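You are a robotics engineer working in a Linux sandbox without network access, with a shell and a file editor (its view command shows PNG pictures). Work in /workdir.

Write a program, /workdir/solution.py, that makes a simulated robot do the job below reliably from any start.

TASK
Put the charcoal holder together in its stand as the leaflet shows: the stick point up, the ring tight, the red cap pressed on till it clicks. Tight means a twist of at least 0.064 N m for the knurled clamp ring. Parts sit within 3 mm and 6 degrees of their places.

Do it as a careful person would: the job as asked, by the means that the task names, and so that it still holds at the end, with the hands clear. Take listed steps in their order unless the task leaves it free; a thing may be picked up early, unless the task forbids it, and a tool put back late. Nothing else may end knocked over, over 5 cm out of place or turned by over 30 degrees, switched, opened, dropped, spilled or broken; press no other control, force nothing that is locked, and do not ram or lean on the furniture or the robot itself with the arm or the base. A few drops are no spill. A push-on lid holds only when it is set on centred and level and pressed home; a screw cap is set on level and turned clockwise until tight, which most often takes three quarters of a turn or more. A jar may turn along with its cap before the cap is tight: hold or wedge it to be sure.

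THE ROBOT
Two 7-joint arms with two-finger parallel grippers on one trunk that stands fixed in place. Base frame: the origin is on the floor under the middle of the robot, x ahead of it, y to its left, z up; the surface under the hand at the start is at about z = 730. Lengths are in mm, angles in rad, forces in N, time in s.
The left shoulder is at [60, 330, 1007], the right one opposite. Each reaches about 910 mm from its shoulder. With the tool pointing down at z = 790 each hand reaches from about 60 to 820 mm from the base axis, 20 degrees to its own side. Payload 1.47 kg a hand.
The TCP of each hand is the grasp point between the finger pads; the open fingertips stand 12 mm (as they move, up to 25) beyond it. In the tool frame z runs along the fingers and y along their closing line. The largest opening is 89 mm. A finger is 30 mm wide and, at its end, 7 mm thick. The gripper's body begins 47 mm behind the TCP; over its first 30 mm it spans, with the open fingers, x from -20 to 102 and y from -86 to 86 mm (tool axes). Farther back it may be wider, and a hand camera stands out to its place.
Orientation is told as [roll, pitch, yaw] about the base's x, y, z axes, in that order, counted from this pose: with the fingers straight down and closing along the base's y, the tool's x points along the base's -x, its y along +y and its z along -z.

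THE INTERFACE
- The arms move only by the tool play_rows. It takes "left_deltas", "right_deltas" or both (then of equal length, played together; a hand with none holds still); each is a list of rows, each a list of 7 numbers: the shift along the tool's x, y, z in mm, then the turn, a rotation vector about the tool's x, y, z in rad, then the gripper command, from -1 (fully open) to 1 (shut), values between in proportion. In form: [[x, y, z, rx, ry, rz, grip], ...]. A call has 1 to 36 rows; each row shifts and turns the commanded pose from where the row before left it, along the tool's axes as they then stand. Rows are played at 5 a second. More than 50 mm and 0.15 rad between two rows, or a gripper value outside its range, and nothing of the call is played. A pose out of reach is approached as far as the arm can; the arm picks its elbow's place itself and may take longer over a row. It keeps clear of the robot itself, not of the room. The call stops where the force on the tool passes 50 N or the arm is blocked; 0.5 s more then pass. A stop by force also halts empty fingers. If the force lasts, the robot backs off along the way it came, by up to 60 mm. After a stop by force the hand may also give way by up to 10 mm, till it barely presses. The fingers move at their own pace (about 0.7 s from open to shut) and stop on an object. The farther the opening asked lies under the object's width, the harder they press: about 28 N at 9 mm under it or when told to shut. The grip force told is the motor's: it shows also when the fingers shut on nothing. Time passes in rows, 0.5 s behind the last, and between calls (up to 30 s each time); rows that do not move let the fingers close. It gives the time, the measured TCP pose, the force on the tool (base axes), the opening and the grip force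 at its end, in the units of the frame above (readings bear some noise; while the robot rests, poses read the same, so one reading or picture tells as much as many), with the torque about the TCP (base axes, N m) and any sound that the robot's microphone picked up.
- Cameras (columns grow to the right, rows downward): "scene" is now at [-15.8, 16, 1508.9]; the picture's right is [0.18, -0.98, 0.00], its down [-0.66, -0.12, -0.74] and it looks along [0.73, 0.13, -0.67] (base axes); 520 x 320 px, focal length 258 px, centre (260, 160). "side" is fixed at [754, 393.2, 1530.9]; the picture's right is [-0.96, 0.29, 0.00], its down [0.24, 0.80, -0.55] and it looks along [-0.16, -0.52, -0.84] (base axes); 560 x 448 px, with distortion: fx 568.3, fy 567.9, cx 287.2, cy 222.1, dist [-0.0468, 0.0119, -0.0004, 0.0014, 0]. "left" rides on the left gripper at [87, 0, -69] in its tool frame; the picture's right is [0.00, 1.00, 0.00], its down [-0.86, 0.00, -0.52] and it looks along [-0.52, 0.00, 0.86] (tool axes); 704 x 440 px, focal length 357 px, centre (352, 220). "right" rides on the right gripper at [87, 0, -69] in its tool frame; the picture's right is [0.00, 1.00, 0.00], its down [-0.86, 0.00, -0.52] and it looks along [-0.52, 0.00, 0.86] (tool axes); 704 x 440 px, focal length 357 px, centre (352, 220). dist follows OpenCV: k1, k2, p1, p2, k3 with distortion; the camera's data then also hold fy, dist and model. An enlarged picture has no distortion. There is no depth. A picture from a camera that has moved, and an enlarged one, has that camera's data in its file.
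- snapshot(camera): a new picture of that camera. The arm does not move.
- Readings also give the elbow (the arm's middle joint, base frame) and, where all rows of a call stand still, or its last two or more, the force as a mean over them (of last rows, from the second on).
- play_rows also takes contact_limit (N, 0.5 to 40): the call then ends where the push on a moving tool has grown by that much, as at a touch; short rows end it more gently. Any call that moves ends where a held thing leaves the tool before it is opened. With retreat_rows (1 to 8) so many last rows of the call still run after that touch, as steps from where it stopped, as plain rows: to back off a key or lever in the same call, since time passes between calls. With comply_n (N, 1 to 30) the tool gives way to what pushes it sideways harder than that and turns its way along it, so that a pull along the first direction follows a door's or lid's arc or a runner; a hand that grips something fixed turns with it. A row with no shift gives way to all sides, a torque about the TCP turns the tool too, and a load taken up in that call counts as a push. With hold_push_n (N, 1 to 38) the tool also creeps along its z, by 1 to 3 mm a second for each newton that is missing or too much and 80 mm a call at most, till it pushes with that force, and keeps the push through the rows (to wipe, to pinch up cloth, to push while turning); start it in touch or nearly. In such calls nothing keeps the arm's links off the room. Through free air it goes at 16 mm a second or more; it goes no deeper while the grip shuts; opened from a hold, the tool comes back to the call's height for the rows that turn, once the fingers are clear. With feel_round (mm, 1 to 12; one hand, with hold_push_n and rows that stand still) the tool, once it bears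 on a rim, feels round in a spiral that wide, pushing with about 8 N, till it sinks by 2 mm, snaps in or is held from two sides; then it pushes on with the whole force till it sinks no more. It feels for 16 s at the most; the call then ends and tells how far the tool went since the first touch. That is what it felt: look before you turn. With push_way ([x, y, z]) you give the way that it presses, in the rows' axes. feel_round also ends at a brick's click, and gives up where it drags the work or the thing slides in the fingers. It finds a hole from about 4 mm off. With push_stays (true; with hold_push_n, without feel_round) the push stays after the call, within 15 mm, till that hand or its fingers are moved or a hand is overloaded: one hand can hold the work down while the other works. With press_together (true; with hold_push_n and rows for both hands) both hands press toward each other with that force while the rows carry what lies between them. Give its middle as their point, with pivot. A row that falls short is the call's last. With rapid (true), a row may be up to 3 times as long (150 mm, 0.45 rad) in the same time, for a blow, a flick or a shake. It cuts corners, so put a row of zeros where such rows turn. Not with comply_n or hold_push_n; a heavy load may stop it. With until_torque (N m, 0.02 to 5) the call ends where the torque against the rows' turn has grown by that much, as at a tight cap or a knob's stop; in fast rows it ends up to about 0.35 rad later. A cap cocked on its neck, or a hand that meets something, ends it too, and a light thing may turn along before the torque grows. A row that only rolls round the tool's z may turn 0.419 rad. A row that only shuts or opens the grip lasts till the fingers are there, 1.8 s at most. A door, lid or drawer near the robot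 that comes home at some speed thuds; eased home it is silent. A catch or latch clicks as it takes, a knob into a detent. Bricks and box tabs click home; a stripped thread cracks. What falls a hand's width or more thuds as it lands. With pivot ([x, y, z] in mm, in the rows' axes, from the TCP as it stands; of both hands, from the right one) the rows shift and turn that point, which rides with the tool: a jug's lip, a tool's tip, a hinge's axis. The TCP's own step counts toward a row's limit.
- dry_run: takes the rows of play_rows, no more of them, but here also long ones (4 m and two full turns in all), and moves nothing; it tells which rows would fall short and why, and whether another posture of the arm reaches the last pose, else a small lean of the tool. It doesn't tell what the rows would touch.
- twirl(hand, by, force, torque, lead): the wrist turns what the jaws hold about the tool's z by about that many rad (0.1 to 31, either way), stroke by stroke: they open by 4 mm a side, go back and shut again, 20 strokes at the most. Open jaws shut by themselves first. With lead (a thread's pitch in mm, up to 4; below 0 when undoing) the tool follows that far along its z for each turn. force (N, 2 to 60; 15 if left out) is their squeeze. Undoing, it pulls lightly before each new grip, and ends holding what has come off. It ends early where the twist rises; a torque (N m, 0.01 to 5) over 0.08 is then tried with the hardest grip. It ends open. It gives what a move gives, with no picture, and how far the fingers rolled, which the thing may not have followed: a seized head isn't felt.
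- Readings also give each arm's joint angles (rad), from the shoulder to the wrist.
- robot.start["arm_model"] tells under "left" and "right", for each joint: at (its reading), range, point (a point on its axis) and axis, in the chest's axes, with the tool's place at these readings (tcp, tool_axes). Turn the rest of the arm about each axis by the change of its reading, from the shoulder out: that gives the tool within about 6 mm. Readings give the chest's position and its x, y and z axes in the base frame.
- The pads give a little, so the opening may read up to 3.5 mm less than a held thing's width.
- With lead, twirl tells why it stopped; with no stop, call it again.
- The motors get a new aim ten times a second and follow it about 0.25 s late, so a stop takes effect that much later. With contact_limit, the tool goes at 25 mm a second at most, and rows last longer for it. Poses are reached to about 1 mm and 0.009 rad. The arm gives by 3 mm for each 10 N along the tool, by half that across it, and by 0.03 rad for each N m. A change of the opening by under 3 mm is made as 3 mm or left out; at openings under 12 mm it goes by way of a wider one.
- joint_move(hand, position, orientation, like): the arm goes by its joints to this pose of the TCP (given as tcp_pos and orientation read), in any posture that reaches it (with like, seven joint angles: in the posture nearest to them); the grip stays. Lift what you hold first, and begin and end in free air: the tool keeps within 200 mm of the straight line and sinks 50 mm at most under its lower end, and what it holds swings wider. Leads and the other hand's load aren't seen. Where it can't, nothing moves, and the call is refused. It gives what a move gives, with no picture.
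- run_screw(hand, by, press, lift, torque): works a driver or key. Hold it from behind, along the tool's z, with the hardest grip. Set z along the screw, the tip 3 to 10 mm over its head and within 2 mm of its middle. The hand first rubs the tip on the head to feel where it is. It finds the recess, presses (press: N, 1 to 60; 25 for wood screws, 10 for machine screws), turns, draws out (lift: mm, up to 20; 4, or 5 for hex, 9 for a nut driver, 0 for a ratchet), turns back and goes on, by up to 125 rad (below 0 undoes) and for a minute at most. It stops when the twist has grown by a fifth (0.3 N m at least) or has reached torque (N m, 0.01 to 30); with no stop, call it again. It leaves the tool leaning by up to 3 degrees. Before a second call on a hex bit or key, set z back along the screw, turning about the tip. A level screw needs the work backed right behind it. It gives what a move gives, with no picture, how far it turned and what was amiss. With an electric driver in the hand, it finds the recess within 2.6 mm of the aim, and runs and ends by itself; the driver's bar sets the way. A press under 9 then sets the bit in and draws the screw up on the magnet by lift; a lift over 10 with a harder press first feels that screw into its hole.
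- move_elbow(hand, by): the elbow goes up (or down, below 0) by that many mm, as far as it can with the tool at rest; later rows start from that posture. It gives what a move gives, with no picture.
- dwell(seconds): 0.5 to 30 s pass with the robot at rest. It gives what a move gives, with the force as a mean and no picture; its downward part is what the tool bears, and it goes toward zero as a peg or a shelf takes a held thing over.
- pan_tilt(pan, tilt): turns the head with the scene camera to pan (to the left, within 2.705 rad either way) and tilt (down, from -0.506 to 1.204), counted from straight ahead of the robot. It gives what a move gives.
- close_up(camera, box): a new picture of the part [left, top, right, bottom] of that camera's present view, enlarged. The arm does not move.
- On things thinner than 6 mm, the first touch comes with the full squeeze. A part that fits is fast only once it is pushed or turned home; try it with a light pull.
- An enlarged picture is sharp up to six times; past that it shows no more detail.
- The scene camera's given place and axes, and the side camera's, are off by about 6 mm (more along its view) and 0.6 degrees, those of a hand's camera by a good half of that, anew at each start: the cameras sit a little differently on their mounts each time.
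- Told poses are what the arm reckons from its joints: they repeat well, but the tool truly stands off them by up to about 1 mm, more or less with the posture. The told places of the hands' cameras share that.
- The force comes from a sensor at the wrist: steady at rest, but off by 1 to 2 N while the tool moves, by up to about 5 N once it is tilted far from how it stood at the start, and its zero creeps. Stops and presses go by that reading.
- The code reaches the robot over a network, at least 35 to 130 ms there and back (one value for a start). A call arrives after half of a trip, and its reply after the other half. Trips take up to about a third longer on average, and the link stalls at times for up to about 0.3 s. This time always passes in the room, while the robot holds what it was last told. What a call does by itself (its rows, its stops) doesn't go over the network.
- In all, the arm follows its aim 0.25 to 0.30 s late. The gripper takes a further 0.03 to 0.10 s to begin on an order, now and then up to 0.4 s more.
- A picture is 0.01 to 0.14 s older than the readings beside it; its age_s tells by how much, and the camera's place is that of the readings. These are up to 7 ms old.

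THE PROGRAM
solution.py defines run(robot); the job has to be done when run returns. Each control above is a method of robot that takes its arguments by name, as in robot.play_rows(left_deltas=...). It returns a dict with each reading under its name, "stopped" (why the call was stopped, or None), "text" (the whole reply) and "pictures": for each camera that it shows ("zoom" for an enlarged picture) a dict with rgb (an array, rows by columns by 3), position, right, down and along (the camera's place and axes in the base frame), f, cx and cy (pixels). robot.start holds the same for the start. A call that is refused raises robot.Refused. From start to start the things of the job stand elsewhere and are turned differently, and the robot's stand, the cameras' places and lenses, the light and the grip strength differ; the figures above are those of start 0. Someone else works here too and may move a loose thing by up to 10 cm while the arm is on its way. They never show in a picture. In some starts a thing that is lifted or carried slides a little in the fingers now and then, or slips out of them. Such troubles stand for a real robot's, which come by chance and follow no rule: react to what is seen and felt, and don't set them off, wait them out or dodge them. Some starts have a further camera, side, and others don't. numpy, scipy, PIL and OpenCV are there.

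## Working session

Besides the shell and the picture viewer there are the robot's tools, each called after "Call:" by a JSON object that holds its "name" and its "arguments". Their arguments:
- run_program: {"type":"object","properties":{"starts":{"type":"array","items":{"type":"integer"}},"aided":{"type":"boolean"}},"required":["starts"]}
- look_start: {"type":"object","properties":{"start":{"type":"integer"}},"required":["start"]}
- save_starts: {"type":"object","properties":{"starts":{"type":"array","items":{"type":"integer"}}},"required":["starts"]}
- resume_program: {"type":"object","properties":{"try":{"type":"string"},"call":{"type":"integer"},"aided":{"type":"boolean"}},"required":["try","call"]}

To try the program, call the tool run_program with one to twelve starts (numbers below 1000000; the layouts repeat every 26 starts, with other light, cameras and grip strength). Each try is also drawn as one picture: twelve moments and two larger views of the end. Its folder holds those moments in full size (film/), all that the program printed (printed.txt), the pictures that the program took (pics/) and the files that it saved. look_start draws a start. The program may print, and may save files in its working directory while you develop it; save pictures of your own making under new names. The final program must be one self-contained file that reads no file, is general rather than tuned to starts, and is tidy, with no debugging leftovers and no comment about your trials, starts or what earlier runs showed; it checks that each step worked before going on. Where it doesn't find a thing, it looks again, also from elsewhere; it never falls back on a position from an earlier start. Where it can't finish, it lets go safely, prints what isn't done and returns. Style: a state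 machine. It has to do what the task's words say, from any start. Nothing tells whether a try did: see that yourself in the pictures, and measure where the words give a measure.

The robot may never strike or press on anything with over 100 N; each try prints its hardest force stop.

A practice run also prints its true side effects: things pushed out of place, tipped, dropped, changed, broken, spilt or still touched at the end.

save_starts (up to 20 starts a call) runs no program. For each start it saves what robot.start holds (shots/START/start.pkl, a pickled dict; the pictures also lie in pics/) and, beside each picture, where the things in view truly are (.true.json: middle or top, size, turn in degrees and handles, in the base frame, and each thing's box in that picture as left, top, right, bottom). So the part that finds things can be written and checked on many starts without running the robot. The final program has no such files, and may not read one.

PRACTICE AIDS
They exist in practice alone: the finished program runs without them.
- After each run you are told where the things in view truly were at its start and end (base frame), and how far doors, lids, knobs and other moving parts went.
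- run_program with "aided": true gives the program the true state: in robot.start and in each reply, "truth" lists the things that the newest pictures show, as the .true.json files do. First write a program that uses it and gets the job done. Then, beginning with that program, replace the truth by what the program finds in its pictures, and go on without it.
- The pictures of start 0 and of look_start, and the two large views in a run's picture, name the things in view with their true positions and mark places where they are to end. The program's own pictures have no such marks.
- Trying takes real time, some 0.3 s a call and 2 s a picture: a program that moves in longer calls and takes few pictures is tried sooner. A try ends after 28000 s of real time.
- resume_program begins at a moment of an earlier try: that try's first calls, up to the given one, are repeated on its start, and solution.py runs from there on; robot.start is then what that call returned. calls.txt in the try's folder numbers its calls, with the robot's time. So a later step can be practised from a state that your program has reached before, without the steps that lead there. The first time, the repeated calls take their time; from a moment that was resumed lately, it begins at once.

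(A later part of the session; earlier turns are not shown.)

```bash
cd /workdir && cat x_lean.py vw.py; ls runs/033_start164; cat runs/033_start164/printed.txt; cut -c1-220 runs/033_start164/log.txt | grep -v "FIT" | sed -n 1,260p
```

```text
def setup(job,rec):
    import random
    rnd=random.Random(int(abs(rec.start['right_tcp_pos'][1]*1000+rec.start['left_tcp_pos'][0]*10))+SEED)
    dropped=set(); carry=job.carry
    def dropping():
        name,arm=job.part,job.arm
        if name not in dropped and job.holds():
            dropped.add(name); a=rnd.uniform(0,7); r=rnd.uniform(1.5,5)
            d=np.array([r*math.cos(a),r*math.sin(a),rnd.uniform(20,90)])
            arm.shift(d); arm.open(arm.opening+10); arm.open(0)
            print('INJECTED drop',name,d,file=rec.log)
        return carry()
    job.carry=dropping
SEED=0
import core as C, pickle, glob, cv2, math, numpy as np
np.set_printoptions(precision=2,suppress=True,linewidth=190)
def load(run):
    M=pickle.load(open(f'{run}/views.pkl','rb'))
    return M
def view(m):
    rgb=cv2.imdecode(m['png'],1); tool=C.Pose(*m['tool'])
    return C.View(dict(rgb=rgb,f=m['f'],cx=m['centre'][0]+.5,cy=m['centre'][1]+.5),C.Pose(*m['cam']),C.Body(C.fingers(m['opening'],0.7),tool))
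def scene(m):
    S=C.Scene(); S.bodies={k:C.Body(C.SHAPES[k],C.Pose(*v)) for k,v in m['bodies'].items() if k in C.SHAPES}; S.built=list(m['built']); S.free_to=m['free_to']; return S
def draw(v,bodies,hiding=(),text=''):
    im=v.rgb.copy()
    for b in bodies:
        for x,y in v.project(v.outline(b,hiding,1.5).points): cv2.circle(im,(int(x*16),int(y*16)),14,(0,255,255),-1,cv2.LINE_AA,4)
    cv2.putText(im,text,(4,24),0,0.8,(255,255,0),2); return im
def sheet(ims,name,cols=3,s=1.0):
    ims=[cv2.resize(i,(int(704*s),int(440*s)),interpolation=cv2.INTER_AREA) for i in ims]
    while len(ims)%cols: ims.append(ims[0]*0)
    cv2.imwrite(name,np.vstack([np.hstack(ims[i:i+cols]) for i in range(0,len(ims),cols)])[...,::-1])
calls.txt
film
film.png
fits0.jpg
fits1.jpg
fits10.jpg
fits11.jpg
fits12.jpg
fits13.jpg
fits14.jpg
fits2.jpg
fits3.jpg
fits4.jpg
fits5.jpg
fits6.jpg
fits7.jpg
fits8.jpg
fits9.jpg
log.txt
pics
printed.txt
solution.py
views.pkl
barrel: it has left the fingers
barrel: not in sight
barrel: not seen in the holder
barrel: not in sight
barrel: not in sight
barrel: not in sight
barrel: not in sight
barrel: it does not go in
barrel: it does not go in
barrel: it does not go in
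barrel: it does not go in
barrel: it does not go in
barrel: it does not go in
barrel: it does not go in
barrel: it does not go in
barrel: it does not go in
barrel: it does not go in
barrel: it does not go in
barrel: it does not go in
barrel: it does not go in
Not done: barrel into the stand; collet into the barrel; stick into the collet; ring on and tight; cap on and clicked ('carry' keeps failing for the barrel).
real 1884 calls 1116 sim 1660.6
== prepare barrel left 0
1 play_rows left_deltas=1 -> [374.2, 116.0, 1074.8] F[0.0, 0.0, 0.0] T[0.01, 0.0, 0.0] w89.0/0.1 q[ 1.1 -0.4 -0.4  2.1 -0.1  1.4 -2.4] t0.8
2 joint_move hand=left -> [599.8, 440.1, 999.6] F[0.1, -0.2, 0.1] T[0.03, 0.01, 0.02] w89.0/0.0 q[ 0.  -0.  -0.2  2.2 -0.   0.6  0. ] t4.3
3 dwell seconds=0.5
4 snapshot camera=left
5 play_rows right_deltas=1 -> [408.3, -216.3, 1085.1] F[0.1, -0.1, 0.1] T[0.01, 0.02, 0.0] w89.0/0.0 q[ 1.4 -0.6 -0.8  2.1 -0.4  1.5 -2.4] t6.5
6 joint_move hand=right -> [599.8, -440.8, 999.5] F[-0.2, 0.4, 0.2] T[-0.06, 0.01, -0.04] w89.0/0.1 q[-0.1 -0.  -0.1  2.2 -0.   0.6  0. ] t10.1
7 dwell seconds=0.5
8 snapshot camera=right
== survey barrel left 9
9 joint_move hand=left -> [580.3, -0.4, 1010.2] F[0.2, -0.5, 0.2] T[0.06, 0.03, 0.03] w89.0/0.1 q[ 0.8  0.2 -0.1  1.9 -0.5  0.7  1. ] t13.3
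10 play_rows left_deltas=1 -> [580.5, 0.0, 1010.4] F[0.3, -0.2, 0.4] T[0.03, 0.05, 0.02] w89.0/0.1 q[ 0.8  0.2 -0.1  1.9 -0.5  0.7  0.9] t14.1
11 dwell seconds=0.5
12 snapshot camera=left
13 close_up camera=left box=[547, 61, 675, 141]
== approach barrel left 18
14 joint_move hand=left -> [599.1, 440.4, 999.5] F[-0.3, 0.2, -0.2] T[0.01, -0.02, 0.0] w89.0/0.1 q[-0.2 -0.   0.   2.2  0.   0.6 -0. ] t19.8
15 joint_move hand=right -> [730.8, -241.4, 909.1] F[-0.2, 0.8, 0.2] T[-0.1, 0.01, -0.08] w89.0/0.1 q[ 0.2  0.5 -0.1  1.8 -0.1  0.3  0.2] t21.9
16 play_rows right_deltas=1 -> [731.1, -240.4, 909.3] F[0.1, 0.5, 0.2] T[-0.06, 0.07, -0.07] w40.3/0.0 q[ 0.2  0.5 -0.1  1.8 -0.1  0.3  0.3] t23.9
17 dwell seconds=0.5
18 close_up camera=right box=[281, 244, 422, 332]
19 play_rows right_deltas=5 contact_limit=6 -> [728.6, -238.9, 865.9] F[0.0, 1.0, 0.5] T[-0.12, 0.07, -0.08] w40.3/0.1 q[ 0.2  0.5 -0.1  1.9 -0.1  0.2  0.3] t27.5
20 dwell seconds=0.5
21 close_up camera=right box=[270, 255, 431, 356]
22 play_rows right_deltas=1 contact_limit=6 -> [728.7, -239.0, 866.3] F[0.1, 0.9, 0.3] T[-0.11, 0.06, -0.08] w40.3/0.1 q[ 0.2  0.5 -0.1  1.9 -0.1  0.2  0.3] t29.6
   PLAN right 40.0 tilt 0.55 along 58
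== grasp barrel right 28
23 play_rows right_deltas=12 contact_limit=5 -> [729.2, -238.9, 811.2] F[0.3, 0.9, 0.6] T[-0.11, 0.11, -0.09] w40.3/0.2 q[ 0.3  0.6 -0.1  1.9 -0.1  0.1  0.3] t32.6
24 play_rows right_deltas=1 -> [728.6, -238.9, 810.7] F[-0.3, 0.3, 0.3] T[-0.11, 0.1, -0.08] w19.8/27.5 q[ 0.3  0.6 -0.1  1.9 -0.1  0.1  0.3] t33.8
25 play_rows right_deltas=4 -> [728.3, -238.8, 831.7] F[0.0, 0.8, -0.3] T[-0.09, 0.01, -0.09] w19.8/27.6 q[ 0.2  0.6 -0.1  1.9 -0.1  0.1  0.3] t35.2
26 play_rows right_deltas=2 -> [732.5, -238.2, 867.4] F[0.2, 0.8, 0.2] T[-0.1, 0.07, -0.09] w19.8/28.0 q[ 0.2  0.5 -0.1  1.8 -0.1  0.2  0.3] t36.2
27 play_rows right_deltas=1 -> [732.6, -238.2, 867.5] F[-0.2, 0.8, 0.3] T[-0.1, 0.03, -0.09] w30.4/0.1 q[ 0.2  0.5 -0.1  1.8 -0.1  0.2  0.3] t37.2
28 play_rows right_deltas=1 -> [732.6, -238.2, 867.5] F[0.1, 0.7, 0.2] T[-0.09, 0.06, -0.08] w0.0/20.4 q[ 0.2  0.5 -0.1  1.8 -0.1  0.2  0.3] t38.3
INJECTED drop barrel [ 3.9  1.5 36. ]
== carry barrel right 38
29 play_rows right_deltas=1 -> [732.6, -238.2, 867.5] F[0.1, 0.8, 0.5] T[-0.1, 0.09, -0.09] w32.0/0.1 q[ 0.2  0.5 -0.1  1.8 -0.1  0.2  0.3] t39.5
30 play_rows right_deltas=2 -> [732.6, -238.0, 899.5] F[0.0, 0.6, 0.4] T[-0.08, 0.06, -0.07] w32.0/0.1 q[ 0.2  0.5 -0.1  1.8 -0.1  0.3  0.2] t40.5
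31 dwell seconds=4
barrel: it has left the fingers
== survey barrel right 43
32 joint_move hand=right -> [580.0, -0.1, 1010.0] F[-0.2, 0.7, 0.3] T[-0.09, 0.03, -0.08] w32.0/0.0 q[ 0.8  0.2 -0.1  1.9 -0.5  0.7  1. ] t47.4
33 play_rows right_deltas=1 -> [579.7, -0.3, 1011.0] F[0.0, 0.7, 0.3] T[-0.08, 0.05, -0.07] w88.3/0.0 q[ 0.7  0.2 -0.1  1.9 -0.5  0.7  1. ] t49.4
34 dwell seconds=0.5
35 snapshot camera=right
36 close_up camera=right box=[496, 94, 685, 212]
37 close_up camera=right box=[498, 91, 692, 212]
38 close_up camera=right box=[490, 88, 690, 213]
39 close_up camera=right box=[531, 135, 655, 213]
40 play_rows right_deltas=3 -> [579.5, -89.6, 1010.2] F[0.1, 0.5, 0.3] T[-0.07, 0.08, -0.06] w88.3/0.1 q[ 0.7  0.  -0.2  2.1 -0.4  0.6  0.8] t71.5
41 dwell seconds=0.5
42 close_up camera=right box=[394, 85, 614, 222]
barrel: not in sight
== check barrel right 99
43 joint_move hand=right -> [687.3, 20.6, 907.5] F[0.2, 0.5, 0.1] T[-0.08, 0.07, -0.07] w88.3/0.2 q[ 0.5  0.6  0.   1.7 -0.   0.3  0. ] t75.9
44 play_rows right_deltas=1 -> [686.9, 21.0, 907.0] F[0.2, 0.5, 0.2] T[-0.07, 0.08, -0.05] w60.5/0.0 q[ 0.5  0.6  0.   1.7 -0.   0.3  0. ] t76.9
45 dwell seconds=0.5
46 close_up camera=right box=[292, 262, 410, 335]
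47 joint_move hand=right -> [608.8, -23.0, 906.7] F[0.4, 0.4, 0.1] T[-0.06, 0.09, -0.04] w60.5/0.0 q[ 0.5  0.3  0.   2.1 -0.   0.1  0. ] t79.5
48 play_rows right_deltas=1 -> [608.8, -22.9, 906.9] F[0.3, 0.4, -0.2] T[-0.04, 0.06, -0.04] w60.5/0.1 q[ 0.5  0.3  0.   2.1 -0.   0.1  0. ] t80.2
49 dwell seconds=0.5
50 close_up camera=right box=[287, 111, 416, 191]
barrel: not seen in the holder
== survey barrel right 113
51 joint_move hand=right -> [599.2, -442.0, 1000.9] F[0.2, 0.7, 0.1] T[-0.1, 0.06, -0.07] w60.5/0.0 q[-0.1 -0.  -0.1  2.2 -0.   0.6 -0. ] t87.3
52 joint_move hand=left -> [660.2, 141.4, 1009.7] F[0.1, 0.1, 0.1] T[-0.03, 0.01, -0.01] w89.0/0.1 q[ 0.4  0.2 -0.1  1.9 -0.3  0.6  0.6] t89.6
53 play_rows left_deltas=1 -> [660.2, 140.2, 1009.6] F[0.1, 0.0, 0.0] T[-0.01, 0.0, 0.0] w89.0/0.1 q[ 0.4  0.2 -0.1  1.9 -0.3  0.6  0.6] t91.2
54 dwell seconds=0.5
55 snapshot camera=left
56 close_up camera=left box=[553, 101, 687, 185]
barrel: not in sight
== survey barrel left 129
57 joint_move hand=left -> [600.6, 438.9, 999.9] F[0.1, -0.5, 0.0] T[0.05, 0.01, 0.04] w89.0/0.0 q[ 0.1 -0.  -0.3  2.2 -0.   0.6  0. ] t98.1
58 joint_move hand=right -> [659.9, -140.7, 1009.8] F[0.0, 0.8, 0.3] T[-0.11, 0.05, -0.08] w60.5/0.0 q[ 0.4  0.2 -0.1  1.9 -0.3  0.6  0.6] t100.3
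59 play_rows right_deltas=1 -> [660.3, -140.2, 1010.0] F[0.3, 0.9, 0.2] T[-0.12, 0.07, -0.09] w88.3/0.0 q[ 0.4  0.2 -0.1  1.9 -0.3  0.6  0.6] t102.2
60 dwell seconds=0.5
61 snapshot camera=right
62 close_up camera=right box=[357, 176, 553, 299]
63 close_up camera=right box=[348, 175, 563, 309]
64 close_up camera=right box=[364, 181, 546, 294]
65 play_rows right_deltas=3 -> [659.0, -228.8, 1009.5] F[-0.2, 1.1, -0.4] T[-0.13, 0.0, -0.1] w88.3/0.0 q[ 0.3  0.1 -0.1  2.  -0.2  0.5  0.3] t118.9
66 dwell seconds=0.5
67 close_up camera=right box=[256, 166, 474, 302]
barrel: not in sight
== survey barrel right 169
68 joint_move hand=right -> [440.0, -0.0, 1009.9] F[0.2, 0.5, 0.0] T[-0.06, 0.06, -0.06] w88.3/0.0 q[ 0.7 -0.2  0.1  2.2 -0.6  0.8  1.2] t123.3
69 play_rows right_deltas=1 -> [440.0, 0.1, 1009.7] F[0.1, 0.9, 0.1] T[-0.11, 0.04, -0.1] w88.3/0.0 q[ 0.7 -0.2  0.1  2.2 -0.6  0.8  1.2] t124.1
70 dwell seconds=0.5
71 snapshot camera=right
72 close_up camera=right box=[496, 0, 702, 129]
73 close_up camera=right box=[517, 0, 666, 94]
74 close_up camera=right box=[534, 13, 652, 86]
75 play_rows right_deltas=3 -> [440.2, -90.4, 1009.6] F[0.2, 0.4, 0.1] T[-0.07, 0.05, -0.07] w88.3/0.1 q[ 0.6 -0.4  0.   2.5 -0.5  0.7  1. ] t136.0
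76 dwell seconds=0.5
77 close_up camera=right box=[392, 0, 611, 137]
barrel: not in sight
== survey barrel right 201
78 joint_move hand=right -> [599.7, -439.5, 999.7] F[0.1, 0.6, -0.1] T[-0.09, 0.04, -0.06] w88.3/0.0 q[-0.1 -0.  -0.1  2.2 -0.   0.6  0. ] t141.3
79 joint_move hand=left -> [540.4, 329.9, 1009.4] F[-0.1, -0.1, 0.0] T[0.0, -0.02, 0.01] w89.0/0.0 q[ 0.  -0.3  0.   2.5 -0.   0.4  0. ] t143.3
80 play_rows left_deltas=1 -> [540.5, 330.1, 1009.4] F[0.0, -0.1, 0.0] T[0.01, -0.01, 0.01] w89.0/0.1 q[ 0.  -0.3  0.   2.5 -0.   0.4  0. ] t144.0
81 dwell seconds=0.5
82 snapshot camera=left
barrel: not in sight
== survey barrel left 208
83 joint_move hand=left -> [600.2, 441.2, 1000.1] F[-0.2, 0.0, -0.1] T[0.0, -0.04, 0.0] w89.0/0.1 q[-0.1 -0.  -0.1  2.1 -0.   0.6  0. ] t147.4
84 joint_move hand=right -> [540.6, -330.9, 1010.5] F[0.3, 0.7, 0.0] T[-0.09, 0.07, -0.08] w88.3/0.0 q[-0.  -0.3  0.   2.5  0.   0.5  0. ] t149.3
85 play_rows right_deltas=1 -> [540.5, -330.9, 1010.4] F[0.3, 0.8, 0.2] T[-0.1, 0.08, -0.08] w88.3/0.1 q[-0.  -0.3  0.   2.5  0.   0.5  0. ] t150.1
86 dwell seconds=0.5
87 snapshot camera=right
88 close_up camera=right box=[173, 55, 364, 174]
89 play_rows right_deltas=3 -> [540.7, -240.3, 1010.2] F[0.5, 0.4, 0.4] T[-0.06, 0.12, -0.06] w88.3/0.1 q[-0.  -0.3  0.2  2.4 -0.1  0.5  0.3] t155.9
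90 dwell seconds=0.5
91 close_up camera=right box=[246, 44, 467, 183]
== approach barrel right 221
92 joint_move hand=right -> [699.8, -242.3, 899.5] F[0.3, 0.2, -0.3] T[-0.06, 0.05, -0.02] w88.3/0.0 q[ 0.2  0.5 -0.   1.6 -0.2  0.9 -2.9] t169.4
93 play_rows right_deltas=1 -> [699.8, -242.3, 899.7] F[0.4, 0.2, -0.2] T[-0.05, 0.06, -0.02] w40.3/0.0 q[ 0.2  0.5 -0.   1.6 -0.2  0.9 -2.9] t170.6
94 dwell seconds=0.5
95 close_up camera=right box=[215, 0, 554, 212]
96 play_rows right_deltas=10 contact_limit=6 -> [700.7, -242.6, 807.9] F[0.4, 0.1, -0.2] T[-0.03, 0.06, -0.03] w40.3/0.1 q[ 0.2  0.7 -0.   1.6 -0.2  0.7 -2.8] t176.1
97 dwell seconds=0.5
98 close_up camera=right box=[159, 71, 572, 329]
99 play_rows right_deltas=1 contact_limit=6 -> [700.7, -242.5, 808.2] F[0.4, 0.2, -0.2] T[-0.04, 0.06, -0.03] w40.3/0.1 q[ 0.2  0.7 -0.   1.6 -0.2  0.7 -2.8] t178.2
   PLAN right 40.0 tilt 1.37 along 33
== grasp barrel right 242
100 play_rows right_deltas=7 contact_limit=4 -> [700.9, -242.6, 782.6] F[0.2, 0.3, -0.1] T[-0.06, 0.03, -0.02] w40.3/0.1 q[ 0.2  0.7 -0.   1.6 -0.3  0.6 -2.8] t180.1
101 play_rows right_deltas=9 contact_limit=2 -> [700.9, -242.8, 777.4] F[0.1, 0.2, 0.1] T[-0.04, 0.02, -0.01] w40.3/0.1 q[ 0.2  0.7 -0.   1.6 -0.3  0.6 -2.8] t182.5
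102 play_rows right_deltas=1 -> [701.9, -242.7, 779.6] F[-1.0, -0.7, 3.8] T[-0.07, -0.01, -0.04] w19.8/27.8 q[ 0.2  0.7 -0.   1.6 -0.3  0.6 -2.8] t183.5
103 play_rows right_deltas=4 -> [699.5, -241.6, 794.7] F[0.4, 0.0, -0.7] T[-0.03, 0.05, -0.02] w19.8/27.7 q[ 0.2  0.7 -0.   1.6 -0.3  0.7 -2.8] t184.9
== carry barrel right 248
== set_down barrel right 248
104 play_rows right_deltas=5 -> [700.2, -241.7, 939.1] F[0.4, -0.1, -0.6] T[0.0, 0.04, -0.01] w19.8/27.4 q[ 0.2  0.5 -0.   1.5 -0.2  1.  -2.9] t186.5
105 joint_move hand=right -> [505.8, 11.4, 939.6] F[0.0, 0.4, -0.5] T[-0.06, 0.01, -0.02] w19.8/28.0 q[ 0.7  0.2 -0.   2.   0.1  0.7  2.1] t192.9
106 play_rows right_deltas=8 -> [506.3, 11.2, 791.6] F[0.2, 0.3, -0.3] T[-0.04, 0.04, -0.01] w19.8/28.5 q[0.6 0.4 0.  2.1 0.1 0.4 2.1] t195.2
107 play_rows right_deltas=23 contact_limit=2 -> [506.2, 11.4, 761.8] F[0.5, 0.3, 0.0] T[-0.02, 0.05, -0.02] w19.8/27.9 q[0.6 0.5 0.  2.1 0.2 0.3 2.1] t200.4 STOP stopped in row 23 (right hand): the force on the tool cha
108 play_rows right_deltas=1 -> [506.1, 11.4, 761.7] F[0.4, 0.2, -0.1] T[-0.03, 0.07, -0.01] w38.1/0.0 q[0.6 0.5 0.  2.1 0.2 0.3 2.1] t201.4
109 play_rows right_deltas=3 -> [506.1, 11.3, 776.2] F[0.2, 0.3, -0.5] T[-0.04, 0.04, -0.02] w38.1/0.1 q[0.6 0.5 0.  2.1 0.2 0.3 2.1] t203.4
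== survey barrel right 268
110 play_rows right_deltas=5 -> [505.4, 12.1, 898.6] F[0.5, -0.2, -0.7] T[0.04, 0.08, 0.0] w38.1/0.0 q[0.6 0.2 0.  2.  0.1 0.6 2.1] t204.9
111 joint_move hand=right -> [580.1, 0.8, 1010.5] F[0.4, 0.7, 0.1] T[-0.09, 0.09, -0.08] w38.1/0.1 q[ 0.7  0.2 -0.1  1.9 -0.5  0.7  1. ] t207.1
112 play_rows right_deltas=1 -> [579.6, -0.1, 1010.2] F[0.3, 0.5, -0.4] T[-0.07, 0.04, -0.07] w89.0/0.0 q[ 0.7  0.2 -0.1  1.9 -0.5  0.7  1. ] t208.4
113 dwell seconds=0.5
114 snapshot camera=right
115 close_up camera=right box=[290, 295, 408, 368]
116 close_up camera=right box=[290, 296, 407, 369]
117 close_up camera=right box=[296, 296, 413, 369]
118 play_rows right_deltas=3 -> [579.8, 90.2, 1010.6] F[0.4, 0.5, 0.3] T[-0.07, 0.09, -0.07] w89.0/0.0 q[ 0.8  0.4 -0.1  1.6 -0.5  0.8  1. ] t220.1
119 dwell seconds=0.5
120 close_up camera=right box=[370, 292, 501, 374]
== approach barrel right 296
121 joint_move hand=right -> [502.6, -33.7, 898.9] F[0.2, 0.0, -0.2] T[-0.01, 0.05, 0.0] w89.0/0.1 q[0.5 0.2 0.  2.  0.2 0.8 2. ] t226.5
122 play_rows right_deltas=1 -> [502.9, -33.7, 899.0] F[0.3, -0.1, -0.1] T[0.02, 0.06, -0.01] w40.0/0.1 q[0.5 0.2 0.  2.  0.2 0.8 2. ] t227.7
123 dwell seconds=0.5
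124 close_up camera=right box=[221, 73, 481, 236]
125 play_rows right_deltas=12 contact_limit=6 -> [503.8, -34.6, 786.9] F[0.2, -0.3, -0.2] T[0.03, 0.04, -0.01] w40.0/0.0 q[0.5 0.4 0.1 2.1 0.3 0.5 1.9] t234.1
< truncated lines 233-243 >
...s right_deltas=4 -> [504.3, -33.8, 865.7] F[0.4, 0.2, -0.7] T[-0.03, 0.06, -0.01] w23.0/27.7 q[0.5 0.3 0.  2.1 0.2 0.7 2. ] t244.4
134 play_rows right_deltas=5 -> [504.6, -33.4, 1005.6] F[0.3, -0.3, -0.8] T[0.05, 0.05, -0.01] w23.0/27.6 q[0.5 0.1 0.  1.8 0.2 1.1 2.1] t246.0
135 joint_move hand=right -> [562.2, -9.3, 1061.0] F[1.1, 2.2, 0.5] T[0.03, 0.16, -0.41] w23.0/27.4 q[ 0.9  0.3  0.1  1.8 -1.5  1.4  2.1] t248.6
136 play_rows right_deltas=20 contact_limit=5 -> [562.3, -9.7, 866.8] F[0.9, 1.8, 0.9] T[0.06, 0.19, -0.35] w23.0/28.4 q[ 0.9  0.7  0.1  1.8 -1.6  1.4  2.5] t257.0
137 dwell seconds=0.5
== aim barrel right 329
138 close_up camera=right box=[193, 244, 507, 440]
139 close_up camera=right box=[130, 254, 311, 367]
== insert barrel right 334
140 play_rows right_deltas=6 -> [668.6, 29.7, 866.3] F[0.9, 2.9, 0.8] T[0.02, 0.18, -0.49] w23.0/28.0 q[ 0.8  0.9  0.   1.5 -1.6  1.2  2.3] t261.4
141 play_rows right_deltas=2 contact_limit=4 -> [668.7, 29.6, 851.4] F[0.8, 2.5, 1.0] T[0.04, 0.22, -0.43] w23.0/27.7 q[ 0.8  0.9  0.   1.4 -1.6  1.2  2.4] t262.6
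142 play_rows right_deltas=1 -> [669.8, 29.1, 851.2] F[0.9, 2.4, 1.1] T[0.05, 0.23, -0.43] w23.0/27.8 q[ 0.8  0.9  0.   1.4 -1.6  1.2  2.3] t263.4
143 play_rows right_deltas=1 -> [669.6, 29.3, 852.0] F[0.8, 2.4, 0.9] T[0.04, 0.2, -0.42] w23.0/28.1 q[ 0.8  0.9  0.   1.4 -1.6  1.2  2.3] t264.2
144 play_rows right_deltas=30 contact_limit=3 -> [669.1, 30.1, 846.1] F[1.4, 2.3, 1.9] T[0.07, 0.22, -0.42] w23.0/28.3 q[ 0.8  0.9  0.   1.4 -1.6  1.2  2.4] t266.4 STOP stopped in row 8 (right hand): the force on the too
145 play_rows right_deltas=25 contact_limit=5 -> [669.4, 29.9, 846.0] F[1.4, 2.2, 2.4] T[0.07, 0.25, -0.44] w23.0/28.4 q[ 0.8  0.9  0.   1.4 -1.6  1.2  2.4] t267.8 STOP stopped in row 4 (right hand): the force on the too
146 play_rows right_deltas=25 contact_limit=8 -> [669.3, 30.0, 845.9] F[1.2, 2.3, 1.9] T[0.02, 0.19, -0.45] w23.0/28.3 q[ 0.8  0.9  0.   1.4 -1.6  1.2  2.4] t269.7 STOP stopped in row 7 (right hand): the force on the too
147 play_rows right_deltas=2 -> [668.8, 30.2, 851.7] F[1.1, 2.4, 1.0] T[0.04, 0.22, -0.44] w23.0/28.2 q[ 0.8  0.9  0.   1.4 -1.6  1.2  2.3] t270.8
148 play_rows right_deltas=1 contact_limit=4 -> [669.9, 29.1, 851.5] F[0.8, 2.2, 0.6] T[0.03, 0.17, -0.41] w23.0/28.0 q[ 0.8  0.9  0.   1.4 -1.6  1.2  2.4] t271.6
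149 play_rows right_deltas=1 -> [669.5, 27.7, 851.5] F[1.0, 2.3, 0.9] T[0.04, 0.2, -0.43] w23.0/28.1 q[ 0.8  0.9  0.   1.5 -1.7  1.2  2.4] t272.4
150 play_rows right_deltas=1 -> [670.5, 28.1, 851.7] F[0.9, 2.4, 1.0] T[0.04, 0.21, -0.43] w23.0/27.9 q[ 0.8  0.9  0.   1.4 -1.7  1.2  2.4] t273.2
151 play_rows right_deltas=1 -> [670.0, 28.3, 851.7] F[0.9, 2.3, 0.8] T[0.03, 0.2, -0.43] w23.0/27.6 q[ 0.8  0.9  0.   1.5 -1.7  1.2  2.4] t274.0
152 play_rows right_deltas=30 contact_limit=3 -> [670.4, 28.2, 846.0] F[1.0, 2.3, 1.9] T[0.06, 0.23, -0.41] w23.0/27.6 q[ 0.8  0.9  0.   1.4 -1.7  1.2  2.4] t276.2 STOP stopped in row 8 (right hand): the force on the too
153 play_rows right_deltas=25 contact_limit=5 -> [670.6, 28.3, 846.0] F[1.1, 2.3, 1.7] T[0.02, 0.18, -0.43] w23.0/27.6 q[ 0.8  0.9  0.   1.4 -1.7  1.2  2.4] t277.6 STOP stopped in row 4 (right hand): the force on the too
154 play_rows right_deltas=25 contact_limit=8 -> [670.4, 28.6, 846.0] F[1.1, 2.2, 2.1] T[0.03, 0.19, -0.42] w23.0/28.2 q[ 0.8  0.9  0.   1.4 -1.6  1.2  2.4] t279.5 STOP stopped in row 7 (right hand): the force on the too
155 play_rows right_deltas=2 -> [669.8, 28.2, 850.5] F[1.1, 2.0, 0.7] T[0.04, 0.2, -0.41] w23.0/27.7 q[ 0.8  0.9  0.   1.4 -1.6  1.2  2.4] t280.5
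156 play_rows right_deltas=1 contact_limit=4 -> [667.7, 29.5, 850.9] F[0.9, 2.4, 1.0] T[0.05, 0.22, -0.44] w23.0/27.6 q[ 0.8  0.9  0.   1.5 -1.6  1.2  2.4] t281.3
157 play_rows right_deltas=1 -> [668.0, 30.6, 852.0] F[0.9, 2.1, 0.7] T[0.03, 0.17, -0.41] w23.0/28.4 q[ 0.8  0.9  0.   1.4 -1.6  1.2  2.4] t282.1
158 play_rows right_deltas=1 -> [667.7, 28.9, 851.6] F[0.9, 2.4, 0.9] T[0.04, 0.21, -0.42] w23.0/28.1 q[ 0.8  0.9  0.   1.5 -1.6  1.2  2.4] t282.9
159 play_rows right_deltas=1 -> [667.8, 30.4, 851.8] F[0.9, 2.3, 1.0] T[0.05, 0.22, -0.43] w23.0/28.0 q[ 0.8  0.9  0.   1.4 -1.6  1.2  2.4] t283.6
160 play_rows right_deltas=1 -> [668.9, 28.8, 851.4] F[1.0, 2.3, 1.0] T[0.05, 0.23, -0.43] w23.0/27.9 q[ 0.8  0.9  0.   1.4 -1.6  1.2  2.4] t284.4
161 play_rows right_deltas=29 contact_limit=3 -> [667.8, 29.7, 846.0] F[0.9, 2.4, 2.0] T[0.05, 0.24, -0.43] w23.0/28.3 q[ 0.8  0.9  0.   1.4 -1.6  1.2  2.4] t286.5 STOP stopped in row 8 (right hand): the force on the too
162 play_rows right_deltas=25 contact_limit=5 -> [668.0, 29.9, 846.0] F[1.4, 2.3, 2.0] T[0.04, 0.2, -0.43] w23.0/28.0 q[ 0.8  0.9  0.   1.4 -1.6  1.2  2.4] t287.9 STOP stopped in row 4 (right hand): the force on the tool
163 play_rows right_deltas=25 contact_limit=8 -> [668.6, 29.6, 846.0] F[1.3, 2.1, 2.1] T[0.0, 0.18, -0.44] w23.0/27.9 q[ 0.8  0.9  0.   1.4 -1.6  1.2  2.4] t289.8 STOP stopped in row 6 (right hand): the force on the tool
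164 play_rows right_deltas=2 -> [668.3, 29.8, 851.2] F[0.7, 2.3, 1.0] T[0.04, 0.21, -0.41] w23.0/28.2 q[ 0.8  0.9  0.   1.4 -1.6  1.2  2.4] t290.8
165 play_rows right_deltas=1 contact_limit=4 -> [669.5, 29.4, 851.6] F[0.9, 2.4, 0.8] T[0.03, 0.2, -0.44] w23.0/27.8 q[ 0.8  0.9  0.   1.4 -1.6  1.2  2.4] t291.6
166 play_rows right_deltas=1 -> [669.3, 30.8, 851.2] F[1.1, 2.2, 1.0] T[0.05, 0.23, -0.43] w23.0/28.6 q[ 0.8  0.9  0.   1.4 -1.6  1.2  2.4] t292.3
167 play_rows right_deltas=1 -> [669.5, 30.6, 852.1] F[1.1, 2.3, 0.9] T[0.05, 0.22, -0.44] w23.0/27.8 q[ 0.8  0.9  0.   1.4 -1.6  1.2  2.4] t293.1
168 play_rows right_deltas=1 -> [669.5, 30.6, 852.0] F[0.8, 2.3, 0.9] T[0.05, 0.22, -0.42] w23.0/28.3 q[ 0.8  0.9  0.   1.4 -1.6  1.2  2.4] t293.9
169 play_rows right_deltas=1 -> [669.6, 30.6, 851.0] F[1.1, 2.4, 0.9] T[0.05, 0.22, -0.46] w23.0/27.7 q[ 0.8  0.9  0.   1.4 -1.6  1.2  2.4] t294.7
170 play_rows right_deltas=29 contact_limit=3 -> [669.8, 29.9, 845.9] F[0.8, 2.5, 1.9] T[0.05, 0.22, -0.43] w23.0/28.4 q[ 0.8  0.9  0.   1.4 -1.6  1.2  2.4] t296.8 STOP stopped in row 7 (right hand): the force on the too
171 play_rows right_deltas=25 contact_limit=5 -> [670.2, 30.2, 845.9] F[0.8, 2.6, 2.3] T[0.04, 0.22, -0.47] w23.0/27.8 q[ 0.8  0.9  0.   1.4 -1.6  1.2  2.4] t298.2 STOP stopped in row 5 (right hand): the force on the too
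172 play_rows right_deltas=25 contact_limit=8 -> [669.9, 30.4, 845.9] F[1.3, 2.1, 1.7] T[0.01, 0.16, -0.42] w23.0/28.0 q[ 0.8  0.9  0.   1.4 -1.6  1.2  2.4] t300.1 STOP stopped in row 6 (right hand): the force on the too
173 play_rows right_deltas=2 -> [669.5, 30.0, 850.7] F[1.0, 2.8, 1.0] T[0.04, 0.23, -0.49] w23.0/27.9 q[ 0.8  0.9  0.   1.4 -1.6  1.2  2.4] t301.1
174 play_rows right_deltas=1 contact_limit=4 -> [668.4, 27.6, 851.0] F[1.1, 2.6, 0.8] T[0.02, 0.21, -0.48] w23.0/27.8 q[ 0.8  0.9  0.   1.5 -1.6  1.2  2.4] t301.9
175 play_rows right_deltas=1 -> [669.9, 27.6, 852.1] F[1.1, 2.3, 0.8] T[0.04, 0.2, -0.44] w23.0/27.5 q[ 0.8  0.9  0.   1.5 -1.6  1.2  2.4] t302.7
176 play_rows right_deltas=1 -> [668.7, 29.0, 852.1] F[0.8, 2.3, 0.6] T[0.02, 0.17, -0.42] w23.0/27.5 q[ 0.8  0.9  0.   1.5 -1.6  1.2  2.4] t303.5
177 play_rows right_deltas=1 -> [669.6, 27.7, 851.9] F[0.8, 2.6, 1.0] T[0.04, 0.22, -0.46] w23.0/27.7 q[ 0.8  0.9  0.   1.5 -1.6  1.2  2.4] t304.2
178 play_rows right_deltas=1 -> [669.5, 27.9, 852.0] F[1.0, 2.5, 0.9] T[0.04, 0.21, -0.46] w23.0/28.4 q[ 0.8  0.9  0.   1.5 -1.6  1.2  2.4] t305.0
179 play_rows right_deltas=30 contact_limit=3 -> [669.2, 28.0, 846.1] F[0.8, 2.4, 1.7] T[0.04, 0.18, -0.39] w23.0/28.1 q[ 0.8  0.9  0.   1.4 -1.6  1.2  2.4] t307.2 STOP stopped in row 8 (right hand): the force on the too
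180 play_rows right_deltas=25 contact_limit=5 -> [669.0, 28.2, 846.0] F[1.2, 2.3, 1.9] T[0.03, 0.19, -0.44] w23.0/27.5 q[ 0.8  0.9  0.   1.4 -1.6  1.2  2.4] t308.9 STOP stopped in row 5 (right hand): the force on the too
181 play_rows right_deltas=25 contact_limit=8 -> [669.2, 28.5, 845.8] F[1.2, 2.2, 2.3] T[0.03, 0.18, -0.41] w23.0/27.6 q[ 0.8  0.9  0.   1.4 -1.6  1.2  2.4] t310.7 STOP stopped in row 6 (right hand): the force on the too
182 play_rows right_deltas=2 -> [669.2, 27.6, 851.4] F[1.1, 2.3, 0.9] T[0.03, 0.2, -0.45] w23.0/27.7 q[ 0.8  0.9  0.   1.5 -1.6  1.2  2.3] t311.7
183 play_rows right_deltas=1 contact_limit=4 -> [671.1, 27.2, 851.1] F[0.9, 2.5, 0.8] T[0.03, 0.2, -0.44] w23.0/28.1 q[ 0.8  0.9  0.   1.5 -1.6  1.2  2.4] t312.4
184 play_rows right_deltas=1 -> [672.1, 27.1, 852.2] F[0.9, 2.5, 1.1] T[0.04, 0.22, -0.45] w23.0/27.8 q[ 0.8  0.9  0.   1.5 -1.6  1.2  2.4] t313.2
185 play_rows right_deltas=1 -> [671.1, 28.6, 851.1] F[1.1, 2.5, 0.9] T[0.03, 0.21, -0.47] w23.0/27.9 q[ 0.8  0.9  0.   1.5 -1.6  1.2  2.4] t314.0
186 play_rows right_deltas=1 -> [672.1, 27.0, 851.7] F[0.8, 2.6, 1.1] T[0.03, 0.22, -0.46] w23.0/27.7 q[ 0.8  0.9  0.   1.5 -1.6  1.2  2.4] t314.8
187 play_rows right_deltas=1 -> [672.4, 28.6, 851.9] F[0.8, 2.7, 1.1] T[0.04, 0.23, -0.46] w23.0/28.0 q[ 0.8  0.9  0.   1.4 -1.6  1.2  2.4] t315.6
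188 play_rows right_deltas=30 contact_limit=3 -> [672.5, 28.4, 845.9] F[1.2, 2.5, 2.3] T[0.06, 0.28, -0.45] w23.0/27.5 q[ 0.8  0.9  0.   1.4 -1.6  1.2  2.4] t317.9 STOP stopped in row 9 (right hand): the force on the too
189 play_rows right_deltas=25 contact_limit=5 -> [672.3, 28.6, 845.8] F[1.4, 2.7, 2.0] T[0.01, 0.18, -0.48] w23.0/27.6 q[ 0.8  0.9  0.   1.4 -1.6  1.2  2.4] t319.5 STOP stopped in row 5 (right hand): the force on the too
190 play_rows right_deltas=25 contact_limit=8 -> [672.7, 28.5, 845.8] F[0.8, 2.4, 2.3] T[0.0, 0.21, -0.45] w23.0/28.1 q[ 0.8  0.9  0.   1.4 -1.6  1.2  2.4] t321.4 STOP stopped in row 7 (right hand): the force on the tool
191 play_rows right_deltas=2 -> [672.5, 28.0, 851.2] F[0.9, 2.5, 0.7] T[0.02, 0.17, -0.45] w23.0/27.4 q[ 0.8  0.9  0.   1.4 -1.6  1.2  2.3] t322.4
192 play_rows right_deltas=1 contact_limit=4 -> [666.6, 29.8, 851.4] F[1.0, 2.7, 0.6] T[0.02, 0.17, -0.47] w23.0/28.2 q[ 0.8  0.9  0.   1.5 -1.6  1.2  2.4] t323.2
193 play_rows right_deltas=1 -> [666.5, 30.7, 851.5] F[1.0, 2.6, 1.0] T[0.04, 0.22, -0.47] w23.0/27.7 q[ 0.8  0.9  0.   1.5 -1.6  1.2  2.4] t324.0
194 play_rows right_deltas=1 -> [666.5, 30.5, 851.3] F[1.1, 2.6, 1.0] T[0.03, 0.22, -0.48] w23.0/28.0 q[ 0.8  0.9  0.   1.5 -1.6  1.2  2.4] t324.7
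195 play_rows right_deltas=1 -> [666.4, 29.5, 852.1] F[1.2, 2.6, 0.9] T[0.03, 0.21, -0.48] w23.0/27.9 q[ 0.8  0.9  0.   1.5 -1.6  1.2  2.4] t325.5
196 play_rows right_deltas=1 -> [666.6, 30.4, 851.3] F[0.8, 2.6, 0.8] T[0.02, 0.19, -0.46] w23.0/28.2 q[ 0.8  0.9  0.   1.5 -1.6  1.2  2.4] t326.3
197 play_rows right_deltas=29 contact_limit=3 -> [667.1, 30.2, 845.9] F[1.0, 2.6, 1.9] T[0.04, 0.21, -0.45] w23.0/28.0 q[ 0.8  0.9  0.   1.4 -1.6  1.2  2.4] t328.4 STOP stopped in row 8 (right hand): the force on the too
198 play_rows right_deltas=25 contact_limit=5 -> [667.5, 30.3, 845.9] F[1.1, 2.3, 2.2] T[0.03, 0.21, -0.44] w23.0/27.9 q[ 0.8  0.9  0.   1.4 -1.6  1.2  2.4] t329.9 STOP stopped in row 5 (right hand): the force on the too
199 play_rows right_deltas=25 contact_limit=8 -> [667.6, 30.4, 845.8] F[1.2, 2.2, 2.2] T[-0.01, 0.18, -0.48] w23.0/27.9 q[ 0.8  0.9  0.   1.4 -1.6  1.2  2.4] t331.8 STOP stopped in row 6 (right hand): the force on the to
200 play_rows right_deltas=2 -> [666.2, 30.1, 851.0] F[1.3, 2.6, 0.9] T[0.03, 0.22, -0.49] w23.0/27.7 q[ 0.8  0.9  0.   1.5 -1.6  1.2  2.4] t332.7
barrel: it does not go in
== carry barrel right 416
201 play_rows right_deltas=3 -> [666.3, 30.5, 920.6] F[0.7, 2.8, 0.5] T[0.01, 0.14, -0.47] w23.0/27.5 q[ 0.8  0.8  0.   1.5 -1.6  1.2  2.3] t334.1
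202 joint_move hand=right -> [561.4, -18.6, 1061.3] F[1.0, 2.6, 1.1] T[0.04, 0.22, -0.46] w23.0/27.8 q[ 0.9  0.2  0.1  1.9 -1.5  1.3  2.2] t335.5
203 play_rows right_deltas=20 contact_limit=5 -> [561.8, -19.1, 867.0] F[0.9, 2.7, 1.0] T[0.04, 0.21, -0.48] w23.0/28.2 q[ 0.9  0.6  0.   1.9 -1.6  1.3  2.5] t343.9
204 dwell seconds=0.5
== aim barrel right 429
205 close_up camera=right box=[193, 244, 507, 440]
206 close_up camera=right box=[131, 255, 311, 368]
== insert barrel right 433
207 play_rows right_deltas=6 -> [668.1, 27.8, 865.7] F[0.7, 2.3, 1.1] T[0.08, 0.22, -0.43] w23.0/28.1 q[ 0.8  0.9 -0.   1.5 -1.7  1.3  2.4] t348.1
208 play_rows right_deltas=2 contact_limit=4 -> [667.6, 28.0, 850.2] F[1.2, 2.7, 1.0] T[0.07, 0.2, -0.5] w23.0/27.2 q[ 0.8  1.  -0.   1.4 -1.7  1.3  2.4] t349.3
209 play_rows right_deltas=1 -> [668.9, 28.9, 849.9] F[0.9, 2.5, 1.1] T[0.08, 0.22, -0.47] w23.0/27.9 q[ 0.8  1.  -0.   1.4 -1.7  1.3  2.4] t350.1
210 play_rows right_deltas=1 -> [668.8, 28.8, 849.9] F[0.9, 2.5, 1.0] T[0.08, 0.21, -0.46] w23.0/28.0 q[ 0.8  1.  -0.   1.4 -1.7  1.3  2.4] t350.9
211 play_rows right_deltas=1 -> [667.6, 28.6, 849.9] F[0.8, 2.5, 1.0] T[0.08, 0.2, -0.46] w23.0/28.5 q[ 0.9  1.  -0.   1.4 -1.7  1.3  2.4] t351.6
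212 play_rows right_deltas=1 -> [668.9, 28.7, 850.1] F[1.0, 2.5, 1.3] T[0.1, 0.25, -0.47] w23.0/27.8 q[ 0.8  1.  -0.   1.4 -1.7  1.3  2.4] t352.4
213 play_rows right_deltas=30 contact_limit=3 -> [669.1, 28.6, 844.5] F[1.3, 2.7, 1.9] T[0.09, 0.23, -0.51] w23.0/28.2 q[ 0.8  1.  -0.   1.4 -1.7  1.3  2.4] t354.6 STOP stopped in row 8 (right hand): the force on the too
214 play_rows right_deltas=25 contact_limit=5 -> [668.8, 28.6, 844.5] F[1.0, 2.2, 1.9] T[0.05, 0.2, -0.47] w23.0/27.8 q[ 0.9  1.  -0.   1.4 -1.7  1.3  2.4] t356.2 STOP stopped in row 5 (right hand): the force on the tool
215 play_rows right_deltas=25 contact_limit=8 -> [668.8, 28.6, 844.4] F[1.4, 2.8, 2.1] T[0.06, 0.19, -0.54] w23.0/27.9 q[ 0.9  1.  -0.   1.4 -1.7  1.3  2.4] t358.1 STOP stopped in row 7 (right hand): the force on the too
216 play_rows right_deltas=2 -> [667.9, 28.9, 849.7] F[1.2, 2.5, 0.8] T[0.07, 0.19, -0.49] w23.0/27.8 q[ 0.9  1.  -0.   1.4 -1.7  1.3  2.4] t359.1
217 play_rows right_deltas=1 contact_limit=4 -> [669.1, 28.8, 849.6] F[1.0, 2.5, 0.7] T[0.06, 0.17, -0.47] w23.0/28.2 q[ 0.9  1.  -0.   1.4 -1.7  1.3  2.4] t359.9
218 play_rows right_deltas=1 -> [669.0, 27.8, 850.7] F[1.2, 2.7, 0.9] T[0.07, 0.2, -0.51] w23.0/27.3 q[ 0.9  1.  -0.   1.4 -1.7  1.3  2.4] t360.7
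219 play_rows right_deltas=1 -> [670.2, 28.7, 849.6] F[0.9, 2.7, 0.7] T[0.06, 0.17, -0.49] w23.0/27.2 q[ 0.8  1.  -0.   1.4 -1.7  1.3  2.4] t361.5
220 play_rows right_deltas=1 -> [668.8, 27.9, 850.7] F[0.9, 2.3, 1.0] T[0.09, 0.2, -0.42] w23.0/28.4 q[ 0.9  1.  -0.   1.4 -1.7  1.3  2.4] t362.2
221 play_rows right_deltas=1 -> [670.1, 28.8, 850.6] F[0.8, 2.7, 0.6] T[0.06, 0.16, -0.48] w23.0/27.6 q[ 0.8  1.  -0.   1.4 -1.7  1.3  2.4] t363.0
222 play_rows right_deltas=30 contact_limit=3 -> [670.2, 28.3, 844.3] F[1.1, 2.1, 1.6] T[0.06, 0.17, -0.41] w23.0/28.0 q[ 0.9  1.  -0.   1.4 -1.7  1.3  2.4] t365.2 STOP stopped in row 8 (right hand): the force on the too
223 play_rows right_deltas=25 contact_limit=5 -> [670.4, 28.4, 844.2] F[1.1, 2.0, 1.8] T[0.03, 0.16, -0.44] w23.0/27.9 q[ 0.9  1.  -0.   1.4 -1.7  1.3  2.4] t366.8 STOP stopped in row 5 (right hand): the force on the too
```

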